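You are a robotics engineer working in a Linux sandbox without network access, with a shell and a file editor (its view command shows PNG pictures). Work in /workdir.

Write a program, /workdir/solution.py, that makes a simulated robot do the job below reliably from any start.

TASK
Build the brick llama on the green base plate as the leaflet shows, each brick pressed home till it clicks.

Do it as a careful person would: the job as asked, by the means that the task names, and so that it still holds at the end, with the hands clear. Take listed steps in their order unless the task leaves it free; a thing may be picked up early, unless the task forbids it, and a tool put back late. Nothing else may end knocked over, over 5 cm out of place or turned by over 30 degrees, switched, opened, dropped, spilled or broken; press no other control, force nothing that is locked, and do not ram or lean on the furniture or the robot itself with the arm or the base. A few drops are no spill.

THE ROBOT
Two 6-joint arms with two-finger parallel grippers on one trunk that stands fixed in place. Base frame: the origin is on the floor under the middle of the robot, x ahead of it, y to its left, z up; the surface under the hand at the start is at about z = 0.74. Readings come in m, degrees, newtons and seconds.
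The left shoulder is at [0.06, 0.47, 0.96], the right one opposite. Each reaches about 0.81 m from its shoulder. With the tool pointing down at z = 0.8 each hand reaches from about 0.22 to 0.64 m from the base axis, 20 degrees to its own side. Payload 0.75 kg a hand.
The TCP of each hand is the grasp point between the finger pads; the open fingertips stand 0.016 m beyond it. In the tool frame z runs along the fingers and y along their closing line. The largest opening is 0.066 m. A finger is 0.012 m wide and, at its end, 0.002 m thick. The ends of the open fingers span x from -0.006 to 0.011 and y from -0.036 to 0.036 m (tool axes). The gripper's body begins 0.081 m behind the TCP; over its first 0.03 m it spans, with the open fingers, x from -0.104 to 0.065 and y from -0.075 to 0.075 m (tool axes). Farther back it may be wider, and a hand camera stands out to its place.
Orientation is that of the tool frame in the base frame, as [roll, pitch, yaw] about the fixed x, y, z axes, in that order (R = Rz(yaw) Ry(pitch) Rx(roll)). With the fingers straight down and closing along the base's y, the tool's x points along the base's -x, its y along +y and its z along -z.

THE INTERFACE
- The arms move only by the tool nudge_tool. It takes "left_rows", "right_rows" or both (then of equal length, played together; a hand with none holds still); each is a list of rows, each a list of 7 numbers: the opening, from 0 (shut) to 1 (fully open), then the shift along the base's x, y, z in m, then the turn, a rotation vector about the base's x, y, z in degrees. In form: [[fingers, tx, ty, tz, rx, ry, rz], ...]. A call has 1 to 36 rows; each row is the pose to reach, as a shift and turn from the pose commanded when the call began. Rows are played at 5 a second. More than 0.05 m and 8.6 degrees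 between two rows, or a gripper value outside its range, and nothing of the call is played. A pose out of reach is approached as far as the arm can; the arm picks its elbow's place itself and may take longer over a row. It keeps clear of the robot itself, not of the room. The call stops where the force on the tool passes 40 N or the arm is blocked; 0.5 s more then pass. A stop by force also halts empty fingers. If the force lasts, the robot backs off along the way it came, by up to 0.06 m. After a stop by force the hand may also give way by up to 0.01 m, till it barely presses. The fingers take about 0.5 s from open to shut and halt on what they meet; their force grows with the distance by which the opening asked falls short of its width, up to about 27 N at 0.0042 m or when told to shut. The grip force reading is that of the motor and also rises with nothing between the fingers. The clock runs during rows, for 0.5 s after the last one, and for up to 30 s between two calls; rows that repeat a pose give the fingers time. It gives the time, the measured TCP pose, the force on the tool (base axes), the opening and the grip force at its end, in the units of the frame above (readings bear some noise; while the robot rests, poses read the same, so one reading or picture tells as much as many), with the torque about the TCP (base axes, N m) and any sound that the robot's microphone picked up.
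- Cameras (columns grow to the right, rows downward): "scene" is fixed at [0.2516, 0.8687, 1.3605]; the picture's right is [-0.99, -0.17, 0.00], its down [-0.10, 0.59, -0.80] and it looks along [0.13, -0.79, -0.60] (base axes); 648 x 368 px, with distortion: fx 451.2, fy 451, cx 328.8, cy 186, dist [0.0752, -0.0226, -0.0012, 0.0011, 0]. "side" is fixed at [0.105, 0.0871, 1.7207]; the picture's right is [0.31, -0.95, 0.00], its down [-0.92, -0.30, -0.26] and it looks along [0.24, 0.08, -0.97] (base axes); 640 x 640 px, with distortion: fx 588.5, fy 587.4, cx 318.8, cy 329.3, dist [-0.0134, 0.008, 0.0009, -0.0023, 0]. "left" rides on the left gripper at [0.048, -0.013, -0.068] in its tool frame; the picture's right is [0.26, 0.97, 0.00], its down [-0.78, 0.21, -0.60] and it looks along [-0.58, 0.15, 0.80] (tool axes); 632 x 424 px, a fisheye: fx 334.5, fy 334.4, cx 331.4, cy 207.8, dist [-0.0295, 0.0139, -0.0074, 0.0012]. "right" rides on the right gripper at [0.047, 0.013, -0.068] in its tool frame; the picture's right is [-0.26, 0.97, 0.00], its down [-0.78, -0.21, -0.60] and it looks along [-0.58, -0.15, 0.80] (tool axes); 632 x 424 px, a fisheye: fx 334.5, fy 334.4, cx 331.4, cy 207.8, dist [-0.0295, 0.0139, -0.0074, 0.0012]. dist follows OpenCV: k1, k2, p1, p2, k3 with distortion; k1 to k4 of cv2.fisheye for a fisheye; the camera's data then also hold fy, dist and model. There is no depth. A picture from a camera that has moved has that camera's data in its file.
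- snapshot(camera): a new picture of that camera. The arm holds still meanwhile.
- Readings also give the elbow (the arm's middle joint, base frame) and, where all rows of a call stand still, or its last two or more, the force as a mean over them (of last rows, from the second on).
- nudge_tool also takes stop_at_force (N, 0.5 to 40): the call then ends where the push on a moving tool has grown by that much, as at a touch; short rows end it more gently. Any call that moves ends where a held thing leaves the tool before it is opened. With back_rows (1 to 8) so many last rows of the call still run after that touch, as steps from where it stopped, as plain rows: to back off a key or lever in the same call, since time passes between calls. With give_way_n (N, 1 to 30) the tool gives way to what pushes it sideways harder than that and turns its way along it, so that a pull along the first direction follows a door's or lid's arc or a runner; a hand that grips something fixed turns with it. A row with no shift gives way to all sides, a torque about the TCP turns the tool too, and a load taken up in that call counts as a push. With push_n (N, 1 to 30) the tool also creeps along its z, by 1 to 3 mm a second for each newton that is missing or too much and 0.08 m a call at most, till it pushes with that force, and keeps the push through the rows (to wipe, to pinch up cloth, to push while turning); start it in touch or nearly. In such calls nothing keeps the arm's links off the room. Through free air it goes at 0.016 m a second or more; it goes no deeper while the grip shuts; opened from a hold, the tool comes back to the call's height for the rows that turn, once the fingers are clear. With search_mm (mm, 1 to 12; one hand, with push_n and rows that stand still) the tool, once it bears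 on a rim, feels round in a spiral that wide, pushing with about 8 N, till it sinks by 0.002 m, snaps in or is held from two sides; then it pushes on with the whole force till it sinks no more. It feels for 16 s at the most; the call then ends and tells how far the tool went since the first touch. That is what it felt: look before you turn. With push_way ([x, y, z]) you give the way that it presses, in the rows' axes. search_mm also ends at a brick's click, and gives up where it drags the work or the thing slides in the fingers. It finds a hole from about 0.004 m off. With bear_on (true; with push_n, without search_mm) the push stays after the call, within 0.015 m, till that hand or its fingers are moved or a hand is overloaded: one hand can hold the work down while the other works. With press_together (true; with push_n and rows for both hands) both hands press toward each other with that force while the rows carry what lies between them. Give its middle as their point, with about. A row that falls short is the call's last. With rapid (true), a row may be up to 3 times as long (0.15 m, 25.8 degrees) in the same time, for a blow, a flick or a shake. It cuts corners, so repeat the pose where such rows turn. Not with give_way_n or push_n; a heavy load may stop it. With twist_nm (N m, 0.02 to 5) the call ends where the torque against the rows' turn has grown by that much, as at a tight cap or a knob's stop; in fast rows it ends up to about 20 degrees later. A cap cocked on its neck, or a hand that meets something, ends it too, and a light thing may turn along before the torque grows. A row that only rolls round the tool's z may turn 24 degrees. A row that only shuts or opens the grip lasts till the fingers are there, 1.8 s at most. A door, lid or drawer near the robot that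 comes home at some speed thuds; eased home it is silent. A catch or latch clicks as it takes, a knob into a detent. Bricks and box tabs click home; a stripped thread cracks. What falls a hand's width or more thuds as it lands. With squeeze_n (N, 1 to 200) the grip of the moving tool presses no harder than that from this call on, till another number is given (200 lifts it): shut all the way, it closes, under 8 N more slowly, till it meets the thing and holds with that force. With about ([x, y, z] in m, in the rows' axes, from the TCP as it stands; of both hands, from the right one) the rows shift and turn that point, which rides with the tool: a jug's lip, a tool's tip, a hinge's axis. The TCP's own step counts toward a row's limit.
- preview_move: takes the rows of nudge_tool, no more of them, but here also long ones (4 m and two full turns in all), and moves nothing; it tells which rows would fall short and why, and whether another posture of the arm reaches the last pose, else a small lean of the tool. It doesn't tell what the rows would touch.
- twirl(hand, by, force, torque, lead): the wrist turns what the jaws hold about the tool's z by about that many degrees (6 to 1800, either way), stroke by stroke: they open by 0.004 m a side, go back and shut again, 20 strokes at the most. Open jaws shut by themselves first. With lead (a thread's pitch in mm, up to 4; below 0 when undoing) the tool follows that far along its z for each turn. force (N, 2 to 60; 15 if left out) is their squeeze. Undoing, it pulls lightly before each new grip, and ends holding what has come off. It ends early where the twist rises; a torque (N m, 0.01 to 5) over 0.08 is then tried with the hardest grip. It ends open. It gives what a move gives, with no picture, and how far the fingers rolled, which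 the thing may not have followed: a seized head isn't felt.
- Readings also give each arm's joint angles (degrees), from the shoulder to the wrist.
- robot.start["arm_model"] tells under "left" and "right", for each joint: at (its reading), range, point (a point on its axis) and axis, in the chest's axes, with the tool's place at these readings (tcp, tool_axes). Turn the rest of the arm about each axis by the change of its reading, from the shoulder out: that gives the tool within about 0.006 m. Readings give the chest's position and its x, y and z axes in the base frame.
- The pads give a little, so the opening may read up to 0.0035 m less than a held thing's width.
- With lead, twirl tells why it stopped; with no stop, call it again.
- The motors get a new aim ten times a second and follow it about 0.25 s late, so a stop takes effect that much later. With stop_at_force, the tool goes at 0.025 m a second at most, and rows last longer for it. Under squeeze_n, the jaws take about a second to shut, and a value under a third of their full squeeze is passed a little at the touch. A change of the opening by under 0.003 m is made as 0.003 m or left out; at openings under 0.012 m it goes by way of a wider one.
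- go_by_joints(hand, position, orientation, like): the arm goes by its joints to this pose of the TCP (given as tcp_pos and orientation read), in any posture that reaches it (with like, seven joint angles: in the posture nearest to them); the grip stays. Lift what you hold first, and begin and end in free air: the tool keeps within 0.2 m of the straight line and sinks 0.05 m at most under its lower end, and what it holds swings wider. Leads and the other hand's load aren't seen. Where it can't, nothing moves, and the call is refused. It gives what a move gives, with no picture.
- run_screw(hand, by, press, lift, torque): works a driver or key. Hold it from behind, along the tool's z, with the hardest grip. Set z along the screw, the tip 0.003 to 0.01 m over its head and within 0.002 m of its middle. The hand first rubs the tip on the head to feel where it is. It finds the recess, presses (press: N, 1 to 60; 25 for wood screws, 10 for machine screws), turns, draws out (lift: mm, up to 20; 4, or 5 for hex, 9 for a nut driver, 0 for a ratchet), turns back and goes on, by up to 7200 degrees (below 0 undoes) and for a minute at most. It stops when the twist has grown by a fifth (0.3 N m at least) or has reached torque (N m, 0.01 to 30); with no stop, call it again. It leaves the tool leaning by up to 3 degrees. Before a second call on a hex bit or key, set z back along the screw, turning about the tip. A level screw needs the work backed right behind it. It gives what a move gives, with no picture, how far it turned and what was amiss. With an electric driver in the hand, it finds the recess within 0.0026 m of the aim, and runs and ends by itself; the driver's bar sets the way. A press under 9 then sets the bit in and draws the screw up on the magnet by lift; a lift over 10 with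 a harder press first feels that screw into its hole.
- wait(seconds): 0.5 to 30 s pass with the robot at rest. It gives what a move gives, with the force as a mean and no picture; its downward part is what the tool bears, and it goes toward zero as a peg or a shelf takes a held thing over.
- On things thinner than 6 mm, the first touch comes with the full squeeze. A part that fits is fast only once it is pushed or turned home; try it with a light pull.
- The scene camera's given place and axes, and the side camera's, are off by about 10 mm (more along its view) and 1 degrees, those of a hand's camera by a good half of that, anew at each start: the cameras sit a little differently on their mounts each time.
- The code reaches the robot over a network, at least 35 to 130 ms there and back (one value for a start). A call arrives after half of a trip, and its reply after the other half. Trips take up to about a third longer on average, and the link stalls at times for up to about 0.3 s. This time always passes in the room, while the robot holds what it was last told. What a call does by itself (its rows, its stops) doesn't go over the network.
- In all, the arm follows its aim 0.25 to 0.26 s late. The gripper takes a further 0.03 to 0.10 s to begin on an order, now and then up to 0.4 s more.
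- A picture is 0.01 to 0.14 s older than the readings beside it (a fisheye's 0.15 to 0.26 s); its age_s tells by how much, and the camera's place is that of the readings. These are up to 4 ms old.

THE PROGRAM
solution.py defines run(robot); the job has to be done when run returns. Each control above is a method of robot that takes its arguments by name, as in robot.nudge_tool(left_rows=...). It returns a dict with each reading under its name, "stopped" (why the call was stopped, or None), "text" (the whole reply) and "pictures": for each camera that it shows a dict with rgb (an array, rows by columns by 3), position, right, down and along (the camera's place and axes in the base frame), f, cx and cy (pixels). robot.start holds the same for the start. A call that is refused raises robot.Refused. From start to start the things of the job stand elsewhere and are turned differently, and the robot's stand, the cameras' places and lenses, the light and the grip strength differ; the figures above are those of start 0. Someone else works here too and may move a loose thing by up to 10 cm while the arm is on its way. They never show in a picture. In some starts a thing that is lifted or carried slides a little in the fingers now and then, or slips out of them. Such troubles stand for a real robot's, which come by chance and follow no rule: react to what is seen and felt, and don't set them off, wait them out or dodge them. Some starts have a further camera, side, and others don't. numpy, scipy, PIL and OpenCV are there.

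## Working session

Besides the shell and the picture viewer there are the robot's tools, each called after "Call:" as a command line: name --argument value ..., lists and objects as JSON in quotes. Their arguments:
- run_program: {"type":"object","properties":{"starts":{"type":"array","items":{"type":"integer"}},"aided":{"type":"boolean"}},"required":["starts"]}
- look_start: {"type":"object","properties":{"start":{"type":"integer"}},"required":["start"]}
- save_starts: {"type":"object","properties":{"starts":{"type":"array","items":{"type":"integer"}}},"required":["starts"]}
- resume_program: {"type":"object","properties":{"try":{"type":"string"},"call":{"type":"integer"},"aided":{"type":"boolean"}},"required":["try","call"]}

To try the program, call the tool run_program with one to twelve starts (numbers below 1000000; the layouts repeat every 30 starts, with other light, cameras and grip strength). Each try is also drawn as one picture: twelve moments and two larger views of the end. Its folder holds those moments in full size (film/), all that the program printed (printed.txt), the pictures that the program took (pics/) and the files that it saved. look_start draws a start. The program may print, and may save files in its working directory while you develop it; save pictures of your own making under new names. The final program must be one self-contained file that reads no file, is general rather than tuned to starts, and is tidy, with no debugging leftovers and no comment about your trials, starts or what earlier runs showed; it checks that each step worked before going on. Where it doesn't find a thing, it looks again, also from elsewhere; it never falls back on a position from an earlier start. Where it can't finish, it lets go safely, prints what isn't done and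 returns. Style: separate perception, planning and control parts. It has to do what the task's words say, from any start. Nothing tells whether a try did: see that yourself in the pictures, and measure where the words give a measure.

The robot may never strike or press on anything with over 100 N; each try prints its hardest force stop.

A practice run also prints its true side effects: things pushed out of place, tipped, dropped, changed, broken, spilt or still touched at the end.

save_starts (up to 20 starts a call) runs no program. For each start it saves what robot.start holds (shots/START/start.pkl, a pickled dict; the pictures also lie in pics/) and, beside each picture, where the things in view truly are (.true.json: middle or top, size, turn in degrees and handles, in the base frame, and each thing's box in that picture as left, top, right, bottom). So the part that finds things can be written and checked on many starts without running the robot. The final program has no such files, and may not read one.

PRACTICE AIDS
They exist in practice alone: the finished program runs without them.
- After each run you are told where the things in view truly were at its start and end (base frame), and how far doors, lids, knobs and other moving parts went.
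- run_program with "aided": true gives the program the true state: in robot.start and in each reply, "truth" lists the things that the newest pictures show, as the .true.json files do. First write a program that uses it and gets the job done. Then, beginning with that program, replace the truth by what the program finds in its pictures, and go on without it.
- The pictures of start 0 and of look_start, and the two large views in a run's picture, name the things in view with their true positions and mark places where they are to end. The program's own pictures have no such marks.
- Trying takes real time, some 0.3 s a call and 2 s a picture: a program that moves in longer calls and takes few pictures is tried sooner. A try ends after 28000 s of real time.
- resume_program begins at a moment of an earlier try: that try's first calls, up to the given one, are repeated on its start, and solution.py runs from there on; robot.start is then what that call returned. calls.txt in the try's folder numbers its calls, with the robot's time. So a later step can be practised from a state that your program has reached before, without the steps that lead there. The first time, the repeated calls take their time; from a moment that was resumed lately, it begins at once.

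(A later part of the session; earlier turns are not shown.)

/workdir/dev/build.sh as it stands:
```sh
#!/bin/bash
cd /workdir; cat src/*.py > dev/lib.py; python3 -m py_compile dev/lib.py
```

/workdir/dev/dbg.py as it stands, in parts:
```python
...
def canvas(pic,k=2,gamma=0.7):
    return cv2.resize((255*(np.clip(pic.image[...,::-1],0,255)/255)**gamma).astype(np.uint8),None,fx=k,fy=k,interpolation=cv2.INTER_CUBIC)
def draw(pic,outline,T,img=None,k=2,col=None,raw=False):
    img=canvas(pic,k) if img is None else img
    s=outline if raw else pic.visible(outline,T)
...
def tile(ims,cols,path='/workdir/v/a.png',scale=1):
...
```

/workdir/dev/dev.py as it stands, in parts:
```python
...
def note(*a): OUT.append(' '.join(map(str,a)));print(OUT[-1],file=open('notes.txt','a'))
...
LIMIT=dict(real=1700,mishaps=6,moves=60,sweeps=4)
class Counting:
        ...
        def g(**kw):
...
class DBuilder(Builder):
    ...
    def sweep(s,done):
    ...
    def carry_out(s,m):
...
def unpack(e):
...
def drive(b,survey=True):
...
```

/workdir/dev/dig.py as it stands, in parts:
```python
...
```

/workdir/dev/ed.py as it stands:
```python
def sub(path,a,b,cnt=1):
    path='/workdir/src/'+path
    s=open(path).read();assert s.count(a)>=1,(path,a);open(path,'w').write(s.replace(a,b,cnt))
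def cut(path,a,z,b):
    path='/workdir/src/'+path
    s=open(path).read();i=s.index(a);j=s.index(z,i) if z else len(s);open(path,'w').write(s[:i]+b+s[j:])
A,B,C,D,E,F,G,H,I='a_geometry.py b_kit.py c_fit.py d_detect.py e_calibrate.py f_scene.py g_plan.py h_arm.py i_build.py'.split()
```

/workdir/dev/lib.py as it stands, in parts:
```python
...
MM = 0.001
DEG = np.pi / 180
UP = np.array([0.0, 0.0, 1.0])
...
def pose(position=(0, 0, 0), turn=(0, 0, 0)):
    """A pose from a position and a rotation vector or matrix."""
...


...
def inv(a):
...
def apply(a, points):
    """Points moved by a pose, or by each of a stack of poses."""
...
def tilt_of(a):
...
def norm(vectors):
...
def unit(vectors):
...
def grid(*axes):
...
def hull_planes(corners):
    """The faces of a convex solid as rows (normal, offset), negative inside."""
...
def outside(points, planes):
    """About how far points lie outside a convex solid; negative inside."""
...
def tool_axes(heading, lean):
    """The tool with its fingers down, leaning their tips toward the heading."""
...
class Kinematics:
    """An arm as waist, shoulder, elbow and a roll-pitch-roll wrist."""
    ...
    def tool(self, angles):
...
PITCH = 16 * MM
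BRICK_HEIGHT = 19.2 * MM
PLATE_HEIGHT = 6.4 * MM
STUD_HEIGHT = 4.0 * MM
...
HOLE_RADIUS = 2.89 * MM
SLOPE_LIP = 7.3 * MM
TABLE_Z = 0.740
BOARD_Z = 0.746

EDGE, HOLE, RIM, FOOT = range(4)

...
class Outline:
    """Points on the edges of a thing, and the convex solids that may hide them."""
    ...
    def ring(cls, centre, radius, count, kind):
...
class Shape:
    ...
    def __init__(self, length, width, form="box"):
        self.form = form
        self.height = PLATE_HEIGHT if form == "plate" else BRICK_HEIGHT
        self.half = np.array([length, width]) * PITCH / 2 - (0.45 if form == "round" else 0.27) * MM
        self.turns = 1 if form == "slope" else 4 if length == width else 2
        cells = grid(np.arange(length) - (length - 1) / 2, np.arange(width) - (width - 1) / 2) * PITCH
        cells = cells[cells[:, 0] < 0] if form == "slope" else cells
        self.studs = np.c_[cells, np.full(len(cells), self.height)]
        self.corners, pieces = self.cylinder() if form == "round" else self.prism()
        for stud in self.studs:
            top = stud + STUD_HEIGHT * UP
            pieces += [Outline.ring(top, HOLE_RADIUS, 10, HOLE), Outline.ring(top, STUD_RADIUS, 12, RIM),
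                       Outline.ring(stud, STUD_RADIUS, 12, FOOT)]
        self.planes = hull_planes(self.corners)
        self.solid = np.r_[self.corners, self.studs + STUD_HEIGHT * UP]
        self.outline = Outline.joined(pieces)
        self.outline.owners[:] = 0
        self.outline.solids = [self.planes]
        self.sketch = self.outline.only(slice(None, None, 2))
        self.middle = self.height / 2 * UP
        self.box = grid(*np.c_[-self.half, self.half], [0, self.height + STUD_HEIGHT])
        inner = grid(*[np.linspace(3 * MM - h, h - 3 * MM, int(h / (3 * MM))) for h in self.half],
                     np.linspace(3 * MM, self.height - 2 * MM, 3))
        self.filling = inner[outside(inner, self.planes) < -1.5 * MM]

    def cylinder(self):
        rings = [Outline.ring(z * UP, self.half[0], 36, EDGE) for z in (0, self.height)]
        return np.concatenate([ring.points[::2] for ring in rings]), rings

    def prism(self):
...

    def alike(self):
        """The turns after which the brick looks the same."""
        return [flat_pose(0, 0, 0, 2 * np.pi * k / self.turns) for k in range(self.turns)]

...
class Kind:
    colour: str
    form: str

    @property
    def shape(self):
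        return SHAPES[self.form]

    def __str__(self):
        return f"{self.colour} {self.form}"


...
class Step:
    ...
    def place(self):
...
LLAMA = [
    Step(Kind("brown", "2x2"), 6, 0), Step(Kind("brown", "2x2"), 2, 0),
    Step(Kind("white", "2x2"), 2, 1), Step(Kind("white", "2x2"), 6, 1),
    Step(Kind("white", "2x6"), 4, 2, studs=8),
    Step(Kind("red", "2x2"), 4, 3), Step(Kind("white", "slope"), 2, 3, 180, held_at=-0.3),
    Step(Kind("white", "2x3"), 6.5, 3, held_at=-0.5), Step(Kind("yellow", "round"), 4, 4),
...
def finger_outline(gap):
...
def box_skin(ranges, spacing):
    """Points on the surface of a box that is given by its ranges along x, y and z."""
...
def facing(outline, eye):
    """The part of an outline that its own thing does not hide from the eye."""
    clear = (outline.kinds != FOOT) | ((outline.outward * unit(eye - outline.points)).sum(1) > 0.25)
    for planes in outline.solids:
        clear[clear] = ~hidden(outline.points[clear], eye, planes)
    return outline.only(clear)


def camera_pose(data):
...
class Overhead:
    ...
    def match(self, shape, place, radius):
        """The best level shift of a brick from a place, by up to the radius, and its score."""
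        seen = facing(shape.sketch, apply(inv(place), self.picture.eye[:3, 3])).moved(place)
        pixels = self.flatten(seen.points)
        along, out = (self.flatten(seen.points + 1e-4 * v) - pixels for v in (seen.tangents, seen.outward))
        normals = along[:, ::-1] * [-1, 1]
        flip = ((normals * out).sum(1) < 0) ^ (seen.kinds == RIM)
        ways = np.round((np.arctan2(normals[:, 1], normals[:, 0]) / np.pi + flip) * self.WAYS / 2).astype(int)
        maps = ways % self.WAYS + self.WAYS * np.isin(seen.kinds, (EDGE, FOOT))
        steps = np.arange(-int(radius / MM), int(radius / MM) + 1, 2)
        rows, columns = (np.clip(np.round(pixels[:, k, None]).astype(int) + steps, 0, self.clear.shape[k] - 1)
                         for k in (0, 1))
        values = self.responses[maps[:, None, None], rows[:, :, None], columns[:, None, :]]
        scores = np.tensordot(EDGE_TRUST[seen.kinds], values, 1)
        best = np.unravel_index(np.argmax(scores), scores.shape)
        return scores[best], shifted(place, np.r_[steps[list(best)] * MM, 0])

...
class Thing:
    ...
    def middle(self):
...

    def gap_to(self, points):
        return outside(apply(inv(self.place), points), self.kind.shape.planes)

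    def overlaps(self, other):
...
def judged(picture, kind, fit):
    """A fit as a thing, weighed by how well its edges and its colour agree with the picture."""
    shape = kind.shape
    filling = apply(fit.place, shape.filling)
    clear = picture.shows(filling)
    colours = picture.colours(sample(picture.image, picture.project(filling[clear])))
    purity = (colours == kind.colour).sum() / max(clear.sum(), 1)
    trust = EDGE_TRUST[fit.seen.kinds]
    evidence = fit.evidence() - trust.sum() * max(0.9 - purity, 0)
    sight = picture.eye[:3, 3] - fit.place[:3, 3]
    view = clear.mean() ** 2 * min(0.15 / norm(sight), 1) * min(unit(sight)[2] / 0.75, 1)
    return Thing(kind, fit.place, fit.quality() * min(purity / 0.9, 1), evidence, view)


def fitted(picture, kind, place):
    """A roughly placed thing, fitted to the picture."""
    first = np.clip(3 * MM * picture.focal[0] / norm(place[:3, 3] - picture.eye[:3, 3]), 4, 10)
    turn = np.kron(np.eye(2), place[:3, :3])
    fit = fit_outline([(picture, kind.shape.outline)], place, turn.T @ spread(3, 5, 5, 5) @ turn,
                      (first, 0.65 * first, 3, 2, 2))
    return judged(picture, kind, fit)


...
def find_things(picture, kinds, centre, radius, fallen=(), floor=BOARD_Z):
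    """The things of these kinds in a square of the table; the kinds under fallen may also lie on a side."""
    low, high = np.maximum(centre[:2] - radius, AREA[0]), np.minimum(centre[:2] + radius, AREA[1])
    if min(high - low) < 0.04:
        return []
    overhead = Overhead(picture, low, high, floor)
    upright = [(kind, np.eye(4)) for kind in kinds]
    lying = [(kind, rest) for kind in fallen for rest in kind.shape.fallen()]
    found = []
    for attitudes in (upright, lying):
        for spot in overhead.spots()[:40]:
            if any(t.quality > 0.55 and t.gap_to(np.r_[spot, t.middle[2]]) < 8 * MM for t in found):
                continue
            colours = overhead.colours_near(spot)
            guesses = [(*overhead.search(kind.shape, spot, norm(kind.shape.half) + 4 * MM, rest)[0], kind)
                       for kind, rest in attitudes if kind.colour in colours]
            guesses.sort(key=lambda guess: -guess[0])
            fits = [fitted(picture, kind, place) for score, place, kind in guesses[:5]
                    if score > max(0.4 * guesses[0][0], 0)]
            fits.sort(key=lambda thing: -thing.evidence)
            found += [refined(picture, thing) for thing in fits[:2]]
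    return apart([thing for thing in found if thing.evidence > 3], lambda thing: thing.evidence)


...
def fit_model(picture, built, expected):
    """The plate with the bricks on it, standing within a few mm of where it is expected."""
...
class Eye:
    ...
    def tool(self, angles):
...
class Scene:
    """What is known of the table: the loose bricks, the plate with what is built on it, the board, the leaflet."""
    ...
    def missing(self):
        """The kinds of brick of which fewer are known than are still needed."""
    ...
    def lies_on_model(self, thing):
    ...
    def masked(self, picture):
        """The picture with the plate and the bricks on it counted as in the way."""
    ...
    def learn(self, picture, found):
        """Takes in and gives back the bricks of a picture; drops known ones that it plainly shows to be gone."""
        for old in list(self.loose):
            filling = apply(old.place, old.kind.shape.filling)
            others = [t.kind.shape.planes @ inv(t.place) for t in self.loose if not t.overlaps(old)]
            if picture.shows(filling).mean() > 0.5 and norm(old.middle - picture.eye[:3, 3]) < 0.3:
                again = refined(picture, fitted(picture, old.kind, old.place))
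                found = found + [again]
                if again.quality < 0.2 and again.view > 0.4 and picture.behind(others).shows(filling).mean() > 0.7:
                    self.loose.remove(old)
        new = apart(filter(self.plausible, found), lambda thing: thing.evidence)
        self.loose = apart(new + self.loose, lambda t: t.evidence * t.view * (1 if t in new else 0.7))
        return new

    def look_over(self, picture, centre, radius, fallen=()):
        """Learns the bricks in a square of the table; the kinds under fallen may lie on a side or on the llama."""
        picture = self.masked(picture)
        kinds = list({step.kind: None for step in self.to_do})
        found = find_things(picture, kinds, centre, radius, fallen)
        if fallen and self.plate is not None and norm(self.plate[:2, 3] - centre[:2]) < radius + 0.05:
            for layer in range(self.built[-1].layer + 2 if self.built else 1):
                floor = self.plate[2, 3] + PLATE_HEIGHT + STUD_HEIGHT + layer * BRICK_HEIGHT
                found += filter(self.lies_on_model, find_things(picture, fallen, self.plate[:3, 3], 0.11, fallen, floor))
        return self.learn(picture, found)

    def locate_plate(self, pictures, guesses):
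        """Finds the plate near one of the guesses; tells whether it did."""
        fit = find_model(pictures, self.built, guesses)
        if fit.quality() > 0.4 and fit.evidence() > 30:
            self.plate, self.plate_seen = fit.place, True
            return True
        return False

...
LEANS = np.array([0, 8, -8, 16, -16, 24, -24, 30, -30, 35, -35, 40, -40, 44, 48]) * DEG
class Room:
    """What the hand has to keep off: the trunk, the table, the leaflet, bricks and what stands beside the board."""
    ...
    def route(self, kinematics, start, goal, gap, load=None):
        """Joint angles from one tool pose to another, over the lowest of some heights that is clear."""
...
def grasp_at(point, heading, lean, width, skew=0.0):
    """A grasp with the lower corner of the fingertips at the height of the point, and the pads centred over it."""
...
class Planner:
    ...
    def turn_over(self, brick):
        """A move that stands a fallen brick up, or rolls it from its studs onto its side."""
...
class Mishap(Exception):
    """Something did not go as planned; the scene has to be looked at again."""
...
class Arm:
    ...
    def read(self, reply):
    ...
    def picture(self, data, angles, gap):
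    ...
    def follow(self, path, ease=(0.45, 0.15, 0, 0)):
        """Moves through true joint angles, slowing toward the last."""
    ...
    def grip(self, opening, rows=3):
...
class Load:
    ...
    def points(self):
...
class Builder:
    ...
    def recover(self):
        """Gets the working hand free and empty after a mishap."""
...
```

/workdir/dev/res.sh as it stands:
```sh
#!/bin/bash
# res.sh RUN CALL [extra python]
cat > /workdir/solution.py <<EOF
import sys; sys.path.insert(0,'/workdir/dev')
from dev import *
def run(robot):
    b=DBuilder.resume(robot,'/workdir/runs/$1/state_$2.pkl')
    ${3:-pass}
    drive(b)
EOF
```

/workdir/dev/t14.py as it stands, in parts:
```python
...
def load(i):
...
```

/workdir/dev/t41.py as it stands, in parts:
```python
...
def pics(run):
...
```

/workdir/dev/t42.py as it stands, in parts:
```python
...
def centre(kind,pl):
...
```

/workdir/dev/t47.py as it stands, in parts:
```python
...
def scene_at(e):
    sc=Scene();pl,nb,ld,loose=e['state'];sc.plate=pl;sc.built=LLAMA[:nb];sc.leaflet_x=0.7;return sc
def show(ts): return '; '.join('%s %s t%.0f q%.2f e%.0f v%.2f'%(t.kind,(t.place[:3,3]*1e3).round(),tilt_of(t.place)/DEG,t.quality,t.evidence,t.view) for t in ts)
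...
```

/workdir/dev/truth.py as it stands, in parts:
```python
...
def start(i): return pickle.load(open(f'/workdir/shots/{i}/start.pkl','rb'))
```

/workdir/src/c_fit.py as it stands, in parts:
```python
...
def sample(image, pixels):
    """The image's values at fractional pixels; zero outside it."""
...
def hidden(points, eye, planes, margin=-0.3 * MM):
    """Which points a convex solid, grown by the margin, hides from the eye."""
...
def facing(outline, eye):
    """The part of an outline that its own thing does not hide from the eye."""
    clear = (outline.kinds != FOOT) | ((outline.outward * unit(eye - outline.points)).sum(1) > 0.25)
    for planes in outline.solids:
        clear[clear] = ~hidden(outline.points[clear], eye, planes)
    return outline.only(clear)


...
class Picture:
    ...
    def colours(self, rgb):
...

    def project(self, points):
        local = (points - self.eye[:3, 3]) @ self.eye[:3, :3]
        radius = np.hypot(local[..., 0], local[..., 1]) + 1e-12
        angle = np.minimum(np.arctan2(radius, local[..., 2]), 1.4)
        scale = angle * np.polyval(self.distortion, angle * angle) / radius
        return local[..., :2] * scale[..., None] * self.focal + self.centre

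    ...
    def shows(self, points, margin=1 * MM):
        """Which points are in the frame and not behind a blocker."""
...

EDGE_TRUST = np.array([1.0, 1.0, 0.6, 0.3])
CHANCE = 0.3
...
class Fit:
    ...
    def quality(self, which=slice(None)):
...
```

```bash
cd /workdir && cat > /tmp/e4.py <<'EOF'
import sys; sys.path.insert(0,'/workdir/dev')
from ed import *
sub(D,"fit.quality() * min(purity / 0.9, 1), evidence, view)","fit.quality() * np.interp(purity, [0, 0.9], [0.4, 1]), evidence, view)")
sub(F,'''                found = found + [again]
''','''                found = found + [again]
                if again.quality < 0.4 and again.view > 0.4:
                    found += find_things(picture, [old.kind], old.middle, 0.03 + old.kind.shape.half[0])
''')
EOF
python3 /tmp/e4.py && dev/build.sh && cat >> dev/dev.py <<'EOF'
def anti(brick):
    shape,axes=brick.kind.shape,brick.place[:3,:3];tilt=tilt_of(brick.place)
    lines=[unit(np.cross(axes[:,2],UP))] if tilt>20*DEG else [axes[:,0],axes[:,1]]
    point=np.r_[brick.middle[:2],max(brick.middle[2]-5*MM,BOARD_Z+3*MM)]
    for line in lines:
        width=np.ptp(shape.corners@axes.T@line)
        for sign,lean in grid([1,-1],LEANS[abs(LEANS)>20*DEG]):
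            heading=np.arctan2(sign*line[1],sign*line[0])-np.pi/2;g=grasp_at(point,heading,lean,width)
            turn=tool_axes(heading,lean-78*DEG*np.sign(lean))@g.tool[:3,:3].T@axes
            if width<50*MM and tilt_of(turn)>tilt+60*DEG: yield replace(g,tool=inv(brick.place)@g.tool),turn
def scramble(b,names):
    """dev only: tips bricks over (a name twice: upside down)"""
    keep=lib.turnovers;last=None
    for name in names:
        lib.turnovers=anti
        c=sorted([t for t in b.scene.loose if str(t.kind)==name],key=lambda t:(t.upright,norm(t.middle[:2]-[0.38,0.15])))
        m=next(filter(None,(b.planner.turn_over(t) for t in c)),None);lib.turnovers=keep
        if m is None: note('no way to tip',name);continue
        try: b.carry_out(m)
        except Mishap as e: note('scramble mishap',e);b.recover()
        LIMIT['sweeps']+=1;b.sweep(lambda:not b.scene.missing())
        note('  now',[(str(t.kind),(t.middle*1e3).round().tolist(),round(tilt_of(t.place)/DEG),round(t.quality,2),round(t.evidence)) for t in b.scene.loose if not t.upright])
EOF
ls runs/034_start54/*.pkl | head -3; ls runs/033_start41/*.pkl | head -3; dev/res.sh 034_start54 032 "LIMIT['moves']=14;LIMIT['sweeps']=12;scramble(b,['white 2x2','white 2x2','yellow round','white slope','beige 2x3','beige 2x3'])"
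```

```text
runs/034_start54/log.pkl
runs/034_start54/shots.pkl
runs/034_start54/state_032.pkl
runs/033_start41/log.pkl
runs/033_start41/shots.pkl
runs/033_start41/state_032.pkl
```

Call:
resume_program --try "034_start54" --call 32

```text
start 54: the program ran to its end; ended at 651 s after 160 calls; force stops 0; side effects: none; picture: runs/035_start54/film.png
truly, at the start (base frame, m): green base plate middle [0.512, 0.189, 0.751], turned -98.0 degrees; brown two-by-two brick middle [0.615, 0.29, 0.758], turned -116.0 degrees; brown two-by-two brick middle [0.5, -0.062, 0.758], turned -88.0 degrees; white two-by-two brick middle [0.65, 0.224, 0.758], turned -103.0 degrees; white two-by-two brick middle [0.329, -0.039, 0.758], turned 128.0 degrees; white two-by-six brick middle [0.637, 0.371, 0.758], turned -26.0 degrees; white two-by-two sloped brick middle [0.347, 0.12, 0.758], turned 91.0 degrees; red two-by-two brick middle [0.643, 0.164, 0.758], turned -60.0 degrees; white two-by-three brick middle [0.63, -0.005, 0.758], turned 11.0 degrees; yellow round brick middle [0.429, 0.027, 0.758], turned 1.0 degrees; pink two-by-two brick middle [0.624, 0.102, 0.758], turned 58.0 degrees; white two-by-two brick middle [0.428, 0.201, 0.758], turned -4.0 degrees; beige two-by-three brick middle [0.367, 0.238, 0.758], turned -16.0 degrees; white two-by-two sloped brick middle [0.393, 0.315, 0.758], turned 76.0 degrees; brown one-by-two brick middle [0.329, 0.359, 0.758], turned 122.0 degrees; tennis ball middle [0.564, 0.525, 0.778], turned 106.0 degrees
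truly, at the end (base frame, m): green base plate middle [0.512, 0.189, 0.751], turned -98.0 degrees; brown two-by-two brick middle [0.615, 0.29, 0.758], turned -116.0 degrees; brown two-by-two brick middle [0.5, -0.062, 0.758], turned -88.0 degrees; white two-by-two brick middle [0.65, 0.224, 0.758], turned -103.0 degrees; white two-by-two brick middle [0.329, -0.039, 0.758], turned 128.0 degrees; white two-by-six brick middle [0.637, 0.371, 0.758], turned -26.0 degrees; white two-by-two sloped brick middle [0.364, 0.087, 0.758], turned 179.0 degrees; red two-by-two brick middle [0.643, 0.164, 0.758], turned -60.0 degrees; white two-by-three brick middle [0.63, -0.005, 0.758], turned 11.0 degrees; yellow round brick middle [0.453, 0.04, 0.758], turned 35.0 degrees; pink two-by-two brick middle [0.624, 0.102, 0.758], turned 58.0 degrees; white two-by-two brick middle [0.423, 0.177, 0.758], turned 90.0 degrees; beige two-by-three brick middle [0.355, 0.232, 0.758], turned -169.0 degrees; white two-by-two sloped brick middle [0.393, 0.315, 0.758], turned 76.0 degrees; brown one-by-two brick middle [0.329, 0.359, 0.758], turned 122.0 degrees; tennis ball middle [0.564, 0.525, 0.778], turned 106.0 degrees
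moves 14 pics 42 pops 0 looks 16 real 650
DONE 0
```

```bash
cd /workdir; python3 dev/dig.py 035_start54; grep "  now" runs/035_start54/notes.txt
```

```text
c32 r50 l white 2x2 stage lean -24 [429 205] -> [434 179] head -3
sweep c42 missing ['white 2x2'] True L3
  now [('white 2x2', [421.0, 180.0, 763.0], 87, np.float64(0.62), 55)]
c44 r83 l white 2x2 stage lean -30 [431 180] -> [425 178] head -93 <held #5 q0.33 moved 0.0 -1.7 2.8 -9.3 -0.0 -0.4>
sweep c54 missing ['white 2x2'] True L6
  now [('white 2x2', [423.0, 183.0, 761.0], 179, np.float64(0.75), 37)]
c56 r121 l yellow round stage lean -24 [431 31] -> [425 36] head -88
sweep c66 missing ['yellow round'] True L9 L10 L11
  now [('white 2x2', [422.0, 183.0, 760.0], 180, np.float64(0.78), 47), ('yellow round', [426.0, 50.0, 761.0], 90, np.float64(0.58), 24)]
c72 r178 l white slope stage lean -24 [348 124] -> [365 81] head -89
sweep c82 missing ['white slope'] True L14
  now [('white slope', [364.0, 91.0, 762.0], 90, np.float64(0.65), 39), ('white 2x2', [422.0, 183.0, 760.0], 180, np.float64(0.78), 47), ('yellow roun
c84 r221 l beige 2x3 stage lean -24 [367 242] -> [356 238] head -165
sweep c94 missing ['beige 2x3'] True L17 L18
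  now [('white 2x2', [422.0, 183.0, 761.0], 180, np.float64(0.74), 43), ('beige 2x3', [368.0, 241.0, 771.0], 90, np.float64(0.55), 32), ('white slope'
c98 r277 l beige 2x3 stage lean -24 [359 238] -> [379 239] head -134 <held #20 q0.28 moved 1.0 -0.1 0.9 0.4 -0.1 0.3>
sweep c108 missing ['beige 2x3'] True L21
  now [('beige 2x3', [382.0, 243.0, 761.0], 179, np.float64(0.82), 47), ('white 2x2', [422.0, 183.0, 760.0], 179, np.float64(0.85), 54), ('white slope
c110 r323 l white 2x2 stage lean -24 [422 183] -> [416 180] head -2
sweep c120 missing ['white 2x2'] True L24
c122 r368 l white 2x2 stage lean -30 [413 181] -> [423 180] head -1 <held #26 q0.39 moved -0.4 -0.1 1.3 -4.3 -0.4 -0.0>
sweep c132 missing ['white 2x2'] True L27
c134 r414 l yellow round stage lean -30 [425 39] -> [454 47] head -61 <held #29 q0.37 moved -0.1 0.8 0.1 -0.7 -0.9 -0.4>
sweep c144 missing ['yellow round'] True L30
c146 r452 l beige 2x3 stage lean -24 [382 244] -> [374 243] head -164
sweep c156 missing ['beige 2x3'] True L33
c158 r494 l beige 2x3 stage lean -24 [377 242] -> [351 236] head 106
sweep c160 missing ['beige 2x3'] True L35
c163 r525 l beige 2x3 stage lean -24 [376 243] -> [351 237] head 106
sweep c166 missing ['beige 2x3'] True L37
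c168 r557 l beige 2x3 stage lean -24 [377 243] -> [351 236] head 106
sweep c179 missing ['beige 2x3'] True L40
c181 r610 l white slope stage lean -30 [365 81] -> [365 92] head -89
DONE 0
  now [('white 2x2', [421.0, 180.0, 763.0], 87, np.float64(0.62), 55)]
  now [('white 2x2', [423.0, 183.0, 761.0], 179, np.float64(0.75), 37)]
  now [('white 2x2', [422.0, 183.0, 760.0], 180, np.float64(0.78), 47), ('yellow round', [426.0, 50.0, 761.0], 90, np.float64(0.58), 24)]
  now [('white slope', [364.0, 91.0, 762.0], 90, np.float64(0.65), 39), ('white 2x2', [422.0, 183.0, 760.0], 180, np.float64(0.78), 47), ('yellow round', [426.0, 51.0, 761.0], 90, np.float64(0.58), 37)]
  now [('white 2x2', [422.0, 183.0, 761.0], 180, np.float64(0.74), 43), ('beige 2x3', [368.0, 241.0, 771.0], 90, np.float64(0.55), 32), ('white slope', [364.0, 91.0, 762.0], 90, np.float64(0.65), 39), ('yellow round', [426.0, 51.0, 761.0], 90, np.float64(0.58), 37)]
  now [('beige 2x3', [382.0, 243.0, 761.0], 179, np.float64(0.82), 47), ('white 2x2', [422.0, 183.0, 760.0], 179, np.float64(0.85), 54), ('white slope', [364.0, 91.0, 762.0], 90, np.float64(0.65), 39), ('yellow round', [426.0, 51.0, 761.0], 90, np.float64(0.58), 37)]
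```

```bash
cd /workdir/dev && python3 - <<'EOF'
from t44 import *
P=pics('035_start54');ims=[]
for n in (22,31,34,36,38,28):
    e=P[n];p=unpack(e);img=canvas(p,2)
    for kind,pl in e['state'][3]:
        if tilt_of(pl)>0.6: draw(p,kind.shape.outline,pl,img,2,(0,0,255))
    img=img[:480,400:1040].copy();cv2.putText(img,str(n),(5,30),0,1,(0,255,255),2);ims.append(img)
tile(ims,3,scale=0.8)
EOF
```

```text
(no output)
```

View /workdir/v/a.png

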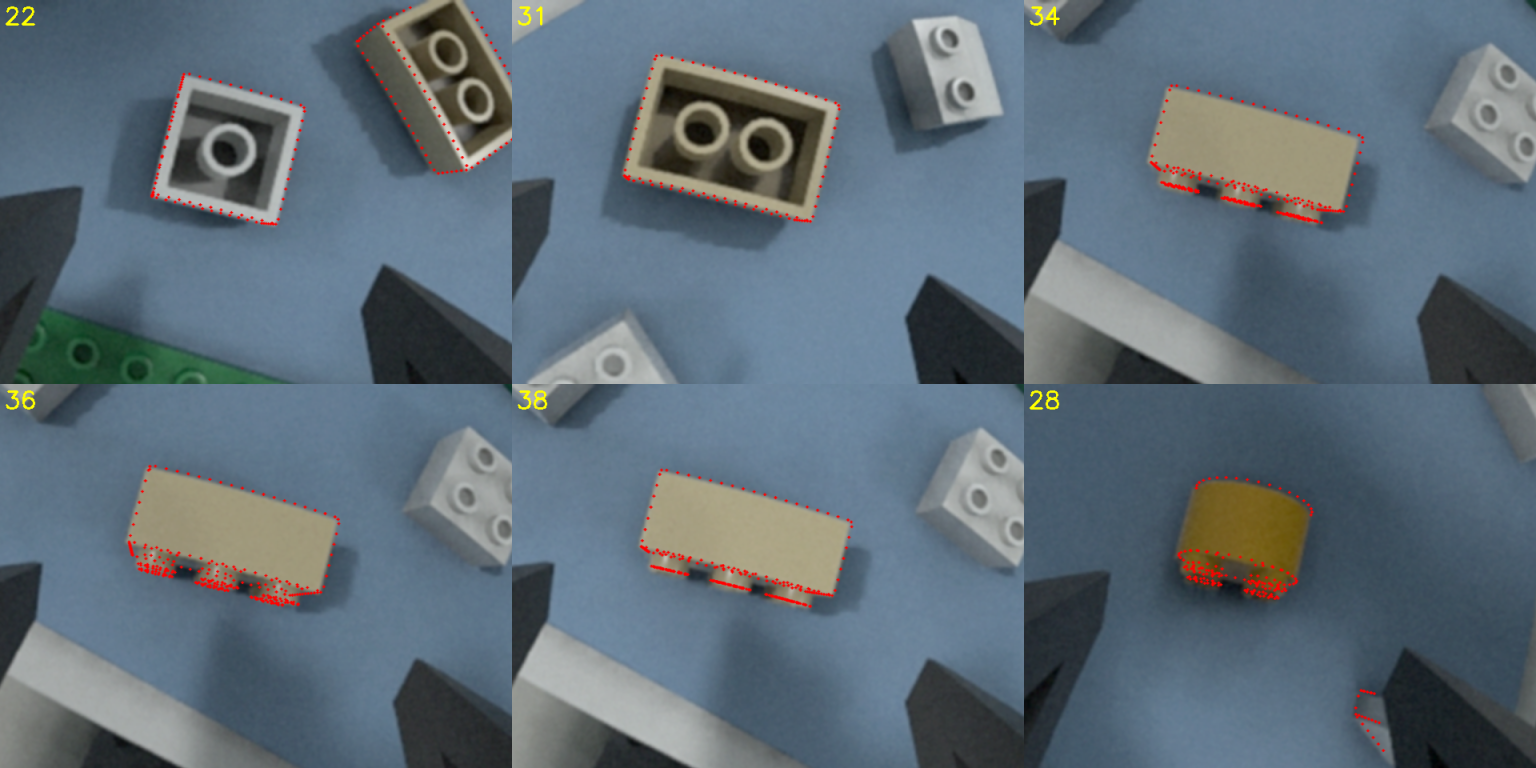

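```bash
cd /workdir && cat > /tmp/e5.py <<'EOF'
import sys; sys.path.insert(0,'/workdir/dev')
from ed import *
sub(B,'''SLOPE_LIP =''','''WALL = 3.0 * MM
TUBE_RADII = 4.6 * MM, 6.5 * MM
SLOPE_LIP =''')
sub(B,'''        self.planes = hull_planes(self.corners)
''','''        pieces += [] if form == "plate" else self.underside(length, width)
        self.planes = hull_planes(self.corners)
''')
sub(B,'''    def alike(self):''','''    def underside(self, length, width):
        """The inner edge of the wall, and the tubes between the studs' places."""
        corners = np.c_[(self.half - WALL) * [[1, 1], [-1, 1], [-1, -1], [1, -1]], np.zeros(4)]
        wall = [Outline.line(a, b) for a, b in zip(corners, np.roll(corners, 1, 0))] * (self.form != "round")
        tubes = grid(np.arange(1, length) - length / 2, np.arange(1, width) - width / 2, [0]) * PITCH
        return wall + [Outline.ring(tube, radius, 14, kind) for tube in tubes
                       for radius, kind in zip(TUBE_RADII, (HOLE, RIM))]

    def alike(self):''')
sub(C,'''    clear = (outline.kinds != FOOT) | ((outline.outward * unit(eye - outline.points)).sum(1) > 0.25)
''','''    sight = unit(eye - outline.points)
    clear = (outline.kinds != FOOT) | ((outline.outward * sight).sum(1) > 0.25)
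    clear &= (outline.kinds != HOLE) | (abs((np.cross(outline.outward, outline.tangents) * sight).sum(1)) > 0.25)
''')
EOF
cp dev/lib.py /tmp/lib_old.py; python3 /tmp/e5.py && dev/build.sh && cd dev && cat > t48.py <<'EOF'
from t47 import *
st=start(0)
for side in('left','right'):
    K=Kinematics(st,side);tool=pose(st[side+'_tcp_pos'],Rotation.from_euler('xyz',st[side+'_orientation'],degrees=True).as_matrix());nom=inv(tool)@camera_pose(st['pictures'][side])
    for g in(0.066,0.052):
        o=finger_outline(g);s=unit(nom[:3,3]-o.points);print(side,g,abs((np.cross(o.outward,o.tangents)*s).sum(1)).min())
P=pics('035_start54');ims=[]
for n in (22,31,34,36,38,28,21,6,14,11):
    e=P[n];sc=scene_at(e);p=unpack(e);fl=[t for t in P[n+1]['state'][3]+e['state'][3] if tilt_of(t[1])>0.6]
    k,T=min(fl,key=lambda t:norm(t[1][:3,3]-e['tool'][:3,3]));t=time.time()
    f=sc.look_over(p,T[:3,3],0.08,[k]);print(n,show([x for x in f if not x.upright]),'%.1fs'%(time.time()-t))
    img=canvas(p,2)
    for x in f: draw(p,x.kind.shape.outline,x.place,img,2,(0,0,255))
    ims.append(img[:440,420:920].copy())
tile(ims[:4],4,scale=0.8)
e=pics('034_start57')[14];print(show(scene_at(e).look_over(unpack(e),np.array([0.44,0.015,0.746]),0.17,[Kind('white','2x2'),Kind('brown','1x2')])))
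EOF
python3 t48.py
```

```text
left 0.066 0.7824371060926327
left 0.052 0.8044050600008982
right 0.066 0.784948135979542
right 0.052 0.8061899780992693
22 white 2x2 [423. 183. 770.] t179 q0.88 e92 v1.00 1.6s
31 beige 2x3 [382. 243. 770.] t180 q0.76 e85 v1.00 2.0s
34 beige 2x3 [374. 251. 770.] t94 q0.48 e28 v1.00 2.5s
36 beige 2x3 [378. 243. 763.] t95 q0.61 e47 v1.00 1.7s
38 beige 2x3 [377. 243. 763.] t95 q0.60 e46 v1.00 2.1s
28 yellow round [426.  40. 761.] t89 q0.49 e19 v1.00 0.5s
21 beige 2x3 [382. 243. 770.] t180 q0.85 e99 v0.78 2.5s
6 white 2x2 [423. 183. 770.] t179 q0.84 e78 v0.78 1.9s
14 white slope [364.  82. 762.] t91 q0.64 e53 v0.76 2.7s
11 yellow round [426.  40. 761.] t90 q0.47 e18 v0.84 1.2s
beige 2x3 [373.  -1. 746.] t0 q0.84 e108 v0.69; white 2x3 [481. 207. 748.] t0 q0.74 e87 v0.38; brown 2x2 [438.  30. 745.] t0 q0.78 e82 v0.67
```

View /workdir/v/a.png

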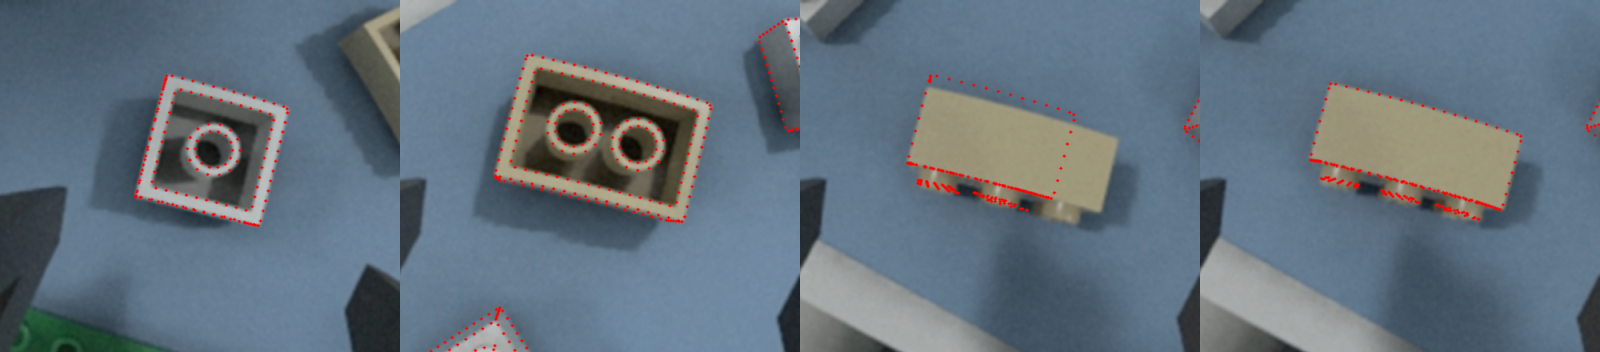

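```bash
cd /workdir && cat > /tmp/e6.py <<'EOF'
import sys; sys.path.insert(0,'/workdir/dev')
from ed import *
sub(B,"EDGE, HOLE, RIM, FOOT = range(4)","""# Sorts of edge: a plain one, a stud's hole, rim and foot, and a round wall's limb, which shows only in silhouette.
EDGE, HOLE, RIM, FOOT, LIMB = range(5)""")
sub(B,'''        return np.concatenate([ring.points[::2] for ring in rings]), rings
''','''        limbs = [Outline.line(low, high, LIMB, unit(low)) for low, high in zip(*(ring.points for ring in rings))]
        return np.concatenate([ring.points[::2] for ring in rings]), rings + limbs
''')
cut(C,"    clear = (outline.kinds != FOOT)","    for planes in outline.solids:",'''    outward, axial = ((v * sight).sum(1) for v in (outline.outward, np.cross(outline.outward, outline.tangents)))
    clear = np.select([outline.kinds == FOOT, outline.kinds == HOLE, outline.kinds == LIMB],
                      [outward > 0.25, abs(axial) > 0.25, abs(outward) < 0.09], True)
''')
sub(C,"EDGE_TRUST = np.array([1.0, 1.0, 0.6, 0.3])","EDGE_TRUST = np.array([1.0, 1.0, 0.6, 0.3, 1.0])")
sub(D,"np.isin(seen.kinds, (EDGE, FOOT))","~np.isin(seen.kinds, (HOLE, RIM))")
EOF
python3 /tmp/e6.py && dev/build.sh && cd dev && python3 t48.py | grep round; cat > t49.py <<'EOF'
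from t47 import *
import re
for run in sys.argv[1:]:
    P=pics(run);b=pickle.load(open('/workdir/runs/%s/state_032.pkl'%run,'rb'))
    looks=re.findall(r'look #(\d+) \[ *(\S+?) +(\S+?) *\]',open('/workdir/runs/%s/notes.txt'%run).read())
    for n,x,y in looks:
        e=P[int(n)];sc=scene_at(e);sc.leaflet_x=b.scene.leaflet_x;sc.board=b.scene.board;t=time.time()
        F=[Kind('white','2x2'),Kind('brown','1x2'),Kind('white','slope'),Kind('brown','2x2'),Kind('pink','2x2'),Kind('yellow','round')]
        Scene.to_do=property(lambda s:LLAMA)
        f=sc.look_over(unpack(e),np.array([float(x),float(y),746])/1e3,0.17,F)
        known=[T for m in range(int(n),int(n)+6) if m in P for k,T in P[m]['state'][3]]
        bad=[x for x in f if not x.upright or not any(norm(T[:3,3]-x.place[:3,3])<0.02 for T in known)]
        print(run[-2:],n,'L%d'%len(sc.built),'%.0fs'%(time.time()-t),show(bad),[bool(sc.lies_on_model(x)) for x in bad] or '',flush=True)
EOF
python3 t49.py 033_start32 033_start38 033_start46 034_start39 > /tmp/a1.txt & python3 t49.py 034_start57 034_start53 034_start54 033_start41 > /tmp/a2.txt; wait; cat /tmp/a1.txt /tmp/a2.txt
```

```text
28 yellow round [426.  40. 762.] t89 q0.49 e21 v1.00 0.4s
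11 yellow round [426.  40. 761.] t90 q0.52 e28 v0.84 1.2s
32 9 L1 11s white slope [ 264. -201.  762.] t84 q0.54 e39 v0.59; white 2x3 [225. -79. 749.] t14 q0.50 e23 v0.15 [False, False]
32 85 L14 24s white slope [316. 115. 852.] t89 q0.69 e59 v0.79; white slope [218.  53. 761.] t90 q0.57 e47 v0.48; yellow round [344. 120. 877.] t178 q0.44 e26 v0.91 [True, False, True]
32 86 L14 42s yellow round [345. 119. 847.] t1 q0.56 e56 v0.34; white slope [324.  99. 833.] t5 q0.50 e22 v0.71 [True, True]
38 1 L0 8s  
38 2 L0 12s white slope [265.  63. 762.] t93 q0.60 e48 v0.69; white slope [251. 173. 765.] t89 q0.51 e37 v0.54 [False, False]
38 3 L0 7s  
38 4 L0 8s white 2x2 [494. 318. 768.] t179 q0.53 e38 v0.52 [False]
38 16 L1 16s white slope [223.  23. 761.] t90 q0.57 e43 v0.62; white slope [241. 146. 762.] t132 q0.48 e29 v0.52; white slope [212. 145. 763.] t132 q0.48 e29 v0.48 [False, False, False]
38 17 L1 13s white slope [ 241. -146.  762.] t133 q0.50 e32 v0.53; white slope [ 424. -139.  763.] t133 q0.51 e31 v0.46 [False, False]
38 125 L14 40s  
38 126 L14 39s  
46 1 L0 11s  
46 2 L0 8s white slope [251.  49. 762.] t85 q0.78 e58 v0.53; white slope [260.  84. 763.] t88 q0.52 e38 v0.72 [False, False]
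46 3 L0 5s white slope [225. 116. 762.] t90 q0.51 e34 v0.67 [False]
46 98 L14 17s  
46 99 L14 23s  
39 91 L12 13s white 2x2 [300. 168. 761.] t87 q0.70 e46 v0.28; white slope [313. 250. 761.] t91 q0.59 e46 v0.71; white slope [312. 304. 761.] t91 q0.54 e38 v0.64 [False, False, False]
39 105 L14 24s white slope [292.  29. 761.] t88 q0.50 e32 v0.53 [False]
39 106 L14 34s yellow round [401.  62. 847.] t0 q0.46 e30 v0.79 [True]
57 14 L1 17s white slope [ 315. -115.  763.] t91 q0.60 e45 v0.65 [False]
57 15 L1 19s  
57 16 L1 12s  
57 17 L1 13s white slope [281. -85. 762.] t90 q0.51 e34 v0.63 [False]
57 82 L11 25s  
57 83 L11 28s  
57 107 L14 26s  
57 108 L14 30s  
53 103 L14 33s  
53 104 L14 35s  
54 96 L14 22s  
54 97 L14 22s  
41 97 L14 17s  
41 98 L14 15s yellow round [453. 141. 849.] t2 q0.41 e22 v0.81 [True]
```

```bash
cd /workdir && cat > /tmp/e7.py <<'EOF'
import sys; sys.path.insert(0,'/workdir/dev')
from ed import *
sub(D,'''def fitted(picture, kind, place):''','''def stands_out(picture, thing):
    """Whether what lies round a brick in the picture is mostly of another colour."""
    eye = picture.eye[:3, 3]
    around = apply(thing.place, box_skin(thing.kind.shape.box[[0, -1]].T + [-5 * MM, 5 * MM], 6 * MM))
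    around = around[~hidden(2 * around - eye, eye, thing.planes, 2 * MM) & picture.shows(around)]
    return (picture.colours_at(around) != thing.kind.colour).sum() > 0.7 * len(around)


def covers(picture, thing, fit):
    """Whether a brick, if it were there, would hide edges of a fit that the picture plainly shows."""
    return fit.quality(hidden(apply(fit.place, fit.seen.points), picture.eye[:3, 3], thing.planes)) > 0.35


def fitted(picture, kind, place):''')
sub(D,'''    def gap_to(self, points):
        return outside(apply(inv(self.place), points), self.kind.shape.planes)
''','''    @property
    def planes(self):
        return self.kind.shape.planes @ inv(self.place)

    def gap_to(self, points):
        return outside(points, self.planes)
''')
sub(D,'''    colours = picture.colours(sample(picture.image, picture.project(filling[clear])))
    purity = (colours == kind.colour).sum() / max(clear.sum(), 1)
''','''    purity = (picture.colours_at(filling[clear]) == kind.colour).sum() / max(clear.sum(), 1)
''')
sub(C,'''    def project(self, points):''','''    def colours_at(self, points):
        return self.colours(sample(self.image, self.project(points)))

    def project(self, points):''')
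sub(D,'''            fits.sort(key=lambda thing: -thing.evidence)
''','''            fits = [t for t in fits if t.upright or floor > BOARD_Z or stands_out(picture, t)]
            fits.sort(key=lambda thing: -thing.evidence)
''')
sub(F,"others = [t.kind.shape.planes @ inv(t.place) for t in","others = [t.planes for t in")
cut(F,"    def look_over(self","    def locate_plate",'''    def look_over(self, picture, centre, radius, fallen=()):
        """Learns the bricks in a square of the table; the kinds under fallen may lie on a side or on the llama."""
        kinds = list({step.kind: None for step in self.to_do})
        found = find_things(self.masked(picture), kinds, centre, radius, fallen)
        if fallen and self.plate_seen and norm(self.plate[:2, 3] - centre[:2]) < radius + 0.05:
            found += self.strays(picture, fallen)
        return self.learn(self.masked(picture), found)

    def strays(self, picture, kinds):
        """Bricks of these kinds that have come down on the plate or on the llama."""
        model, found = fit_model(picture, self.built, self.plate), []
        for layer in range(self.built[-1].layer + 2 if self.built else 1):
            floor = self.plate[2, 3] + PLATE_HEIGHT + STUD_HEIGHT + layer * BRICK_HEIGHT
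            found += find_things(self.masked(picture), kinds, self.plate[:3, 3], 0.11, kinds, floor)
        return [thing for thing in found if self.lies_on_model(thing) and not covers(picture, thing, model)]

''')
EOF
python3 /tmp/e7.py && dev/build.sh && cd dev && sed -i 's/sc.leaflet_x=0.7;return sc/sc.leaflet_x=0.7;sc.plate_seen=True;return sc/' t47.py && python3 t48.py | tail -11 | cut -c1-90; python3 t49.py 033_start32 033_start38 033_start46  > /tmp/a1.txt & python3 t49.py 034_start57 034_start39 033_start41 > /tmp/a2.txt; wait; cat /tmp/a1.txt /tmp/a2.txt | grep '\['
```

```text
22 white 2x2 [423. 183. 770.] t179 q0.88 e92 v1.00 2.1s
31 beige 2x3 [382. 243. 770.] t180 q0.76 e85 v1.00 2.2s
34 beige 2x3 [374. 251. 770.] t94 q0.48 e28 v1.00 2.9s
36 beige 2x3 [378. 243. 763.] t95 q0.61 e47 v1.00 2.1s
38 beige 2x3 [377. 243. 763.] t95 q0.60 e46 v1.00 2.5s
28 yellow round [426.  40. 762.] t89 q0.49 e21 v1.00 0.5s
21 beige 2x3 [382. 243. 770.] t180 q0.85 e99 v0.78 3.0s
6 white 2x2 [423. 183. 770.] t179 q0.84 e78 v0.78 2.3s
14 white slope [364.  82. 762.] t91 q0.64 e53 v0.76 3.0s
11 yellow round [426.  40. 761.] t90 q0.52 e28 v0.84 1.2s
beige 2x3 [373.  -1. 746.] t0 q0.84 e108 v0.69; white 2x3 [481. 207. 748.] t0 q0.74 e87 v0
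32 9 L1 14s white 2x3 [225. -79. 749.] t14 q0.50 e23 v0.15 [False]
38 4 L0 8s white 2x2 [494. 318. 768.] t179 q0.53 e38 v0.52 [False]
```

```bash
cd /workdir && cat >> dev/dev.py <<'EOF'
def inject(plan):
    """dev only: lets the load go during the nth loaded travel, at that share of the way"""
    count=[0];keep=DBuilder.travel
    def travel(s,goal):
        if s.load and len(s.load.parts)==1:
            count[0]+=1
            if count[0] in plan:
                arm=s.arm;path=Room(s.scene).route(arm.kinematics,arm.tool,goal,s.load.width,s.load.points())
                arm.follow(path[:max(2,int(len(path)*plan[count[0]]))]);arm.grip(s.load.width+5*MM,rows=2);arm.grip(0,rows=4)
                note('INJECT drop',s.load.kind,(arm.tool[:3,3]*1e3).round());raise Mishap('dropped on purpose')
        keep(s,goal)
    DBuilder.travel=travel;LIMIT.update(real=3000,mishaps=16,sweeps=16)
EOF
cat > solution.py <<'EOF'
import sys; sys.path.insert(0,'/workdir/dev')
from dev import *
def run(robot):
    inject({2:0.6,5:1.0,9:0.8,13:1.0,17:0.7,20:1.0})
    drive(DBuilder(robot))
EOF
```

```text
(no output)
```

Call:
run_program --starts '[33,52]'

```text
start 33: the program ran to its end; ended at 1276 s after 398 calls; force stops 0; side effects: none; picture: runs/036_start33/film.png
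truly, at the start (base frame, m): green base plate middle [0.43, 0.066, 0.751], turned -90.0 degrees; brown two-by-two brick middle [0.503, -0.022, 0.758], turned 73.0 degrees; brown two-by-two brick middle [0.327, -0.047, 0.758], turned -40.0 degrees; white two-by-two brick middle [0.284, 0.032, 0.758], turned 177.0 degrees; white two-by-two brick middle [0.421, -0.167, 0.758], turned 12.0 degrees; white two-by-six brick middle [0.457, 0.226, 0.758], turned 174.0 degrees; white two-by-two sloped brick middle [0.588, 0.109, 0.758], turned 106.0 degrees; red two-by-two brick middle [0.53, 0.133, 0.758], turned 164.0 degrees; white two-by-three brick middle [0.565, 0.21, 0.758], turned -97.0 degrees; yellow round brick middle [0.271, -0.018, 0.758], turned -163.0 degrees; pink two-by-two brick middle [0.575, 0.273, 0.758], turned 29.0 degrees; white two-by-two brick middle [0.556, 0.022, 0.758], turned -79.0 degrees; beige two-by-three brick middle [0.489, -0.125, 0.758], turned -133.0 degrees; white two-by-two sloped brick middle [0.277, 0.099, 0.758], turned -110.0 degrees; brown one-by-two brick middle [0.326, 0.192, 0.758], turned 65.0 degrees; folded teal t-shirt middle [0.455, -0.34, 0.771], turned -89.0 degrees
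truly, at the end (base frame, m): green base plate middle [0.432, 0.066, 0.751], turned -89.0 degrees; brown two-by-two brick middle [0.433, 0.018, 0.764], turned 91.0 degrees; brown two-by-two brick middle [0.432, 0.082, 0.764], turned 91.0 degrees; white two-by-two brick middle [0.432, 0.082, 0.783], turned -179.0 degrees; white two-by-two brick middle [0.433, 0.018, 0.783], turned -89.0 degrees; white two-by-six brick middle [0.432, 0.05, 0.803], turned -89.0 degrees; white two-by-two sloped brick middle [0.588, 0.109, 0.758], turned 106.0 degrees; red two-by-two brick middle [0.432, 0.05, 0.822], turned 91.0 degrees; white two-by-three brick middle [0.565, 0.21, 0.758], turned -97.0 degrees; yellow round brick middle [0.271, -0.018, 0.758], turned -163.0 degrees; pink two-by-two brick middle [0.575, 0.273, 0.758], turned 29.0 degrees; white two-by-two brick middle [0.556, 0.022, 0.758], turned -79.0 degrees; beige two-by-three brick middle [0.489, -0.125, 0.758], turned -133.0 degrees; white two-by-two sloped brick middle [0.315, -0.08, 0.752], turned -28.0 degrees; brown one-by-two brick middle [0.326, 0.192, 0.758], turned 65.0 degrees; folded teal t-shirt middle [0.455, -0.34, 0.771], turned -89.0 degrees
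moves 16 pics 119 pops 0 looks 70 real 1725
Mishap: dropped on purpose.
Mishap: dropped on purpose.
Mishap: dropped on purpose.
    t712 grip ['heard: thud']
Mishap: dropped on purpose.
DONE 6

start 52: the program ran to its end; ended at 1484 s after 314 calls; force stops 0; side effects: none; picture: runs/036_start52/film.png
truly, at the start (base frame, m): green base plate middle [0.438, 0.055, 0.751], turned -91.0 degrees; brown two-by-two brick middle [0.562, 0.193, 0.758], turned -35.0 degrees; brown two-by-two brick middle [0.344, 0.044, 0.758], turned -118.0 degrees; white two-by-two brick middle [0.274, 0.033, 0.758], turned -106.0 degrees; white two-by-two brick middle [0.328, -0.022, 0.758], turned -110.0 degrees; white two-by-six brick middle [0.503, 0.248, 0.758], turned 87.0 degrees; white two-by-two sloped brick middle [0.436, 0.263, 0.758], turned -106.0 degrees; red two-by-two brick middle [0.314, 0.11, 0.758], turned -102.0 degrees; white two-by-three brick middle [0.594, 0.042, 0.758], turned -60.0 degrees; yellow round brick middle [0.552, 0.137, 0.758], turned 74.0 degrees; pink two-by-two brick middle [0.358, 0.252, 0.758], turned 1.0 degrees; white two-by-two brick middle [0.367, 0.103, 0.758], turned 30.0 degrees; beige two-by-three brick middle [0.479, -0.135, 0.758], turned -177.0 degrees; white two-by-two sloped brick middle [0.303, 0.256, 0.758], turned 45.0 degrees; brown one-by-two brick middle [0.374, 0.17, 0.758], turned 158.0 degrees; tennis ball middle [0.509, 0.389, 0.778], turned 110.0 degrees
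truly, at the end (base frame, m): green base plate middle [0.438, 0.056, 0.751], turned -92.0 degrees; brown two-by-two brick middle [0.544, -0.016, 0.762], turned 98.0 degrees; brown two-by-two brick middle [0.438, 0.072, 0.764], turned 178.0 degrees; white two-by-two brick middle [0.274, 0.033, 0.758], turned -106.0 degrees; white two-by-two brick middle [0.328, -0.022, 0.758], turned -110.0 degrees; white two-by-six brick middle [0.503, 0.248, 0.758], turned 87.0 degrees; white two-by-two sloped brick middle [0.436, 0.263, 0.758], turned -106.0 degrees; red two-by-two brick middle [0.314, 0.11, 0.758], turned -102.0 degrees; white two-by-three brick middle [0.594, 0.042, 0.758], turned -60.0 degrees; yellow round brick middle [0.552, 0.137, 0.758], turned 74.0 degrees; pink two-by-two brick middle [0.358, 0.252, 0.758], turned 1.0 degrees; white two-by-two brick middle [0.367, 0.103, 0.758], turned 30.0 degrees; beige two-by-three brick middle [0.479, -0.135, 0.758], turned -177.0 degrees; white two-by-two sloped brick middle [0.303, 0.256, 0.758], turned 45.0 degrees; brown one-by-two brick middle [0.374, 0.17, 0.758], turned 158.0 degrees; folded teal t-shirt middle [0.455, -0.34, 0.771], turned -89.0 degrees
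moves 3 pics 120 pops 0 looks 112 real 2026
Mishap: dropped on purpose.
DONE 1
```

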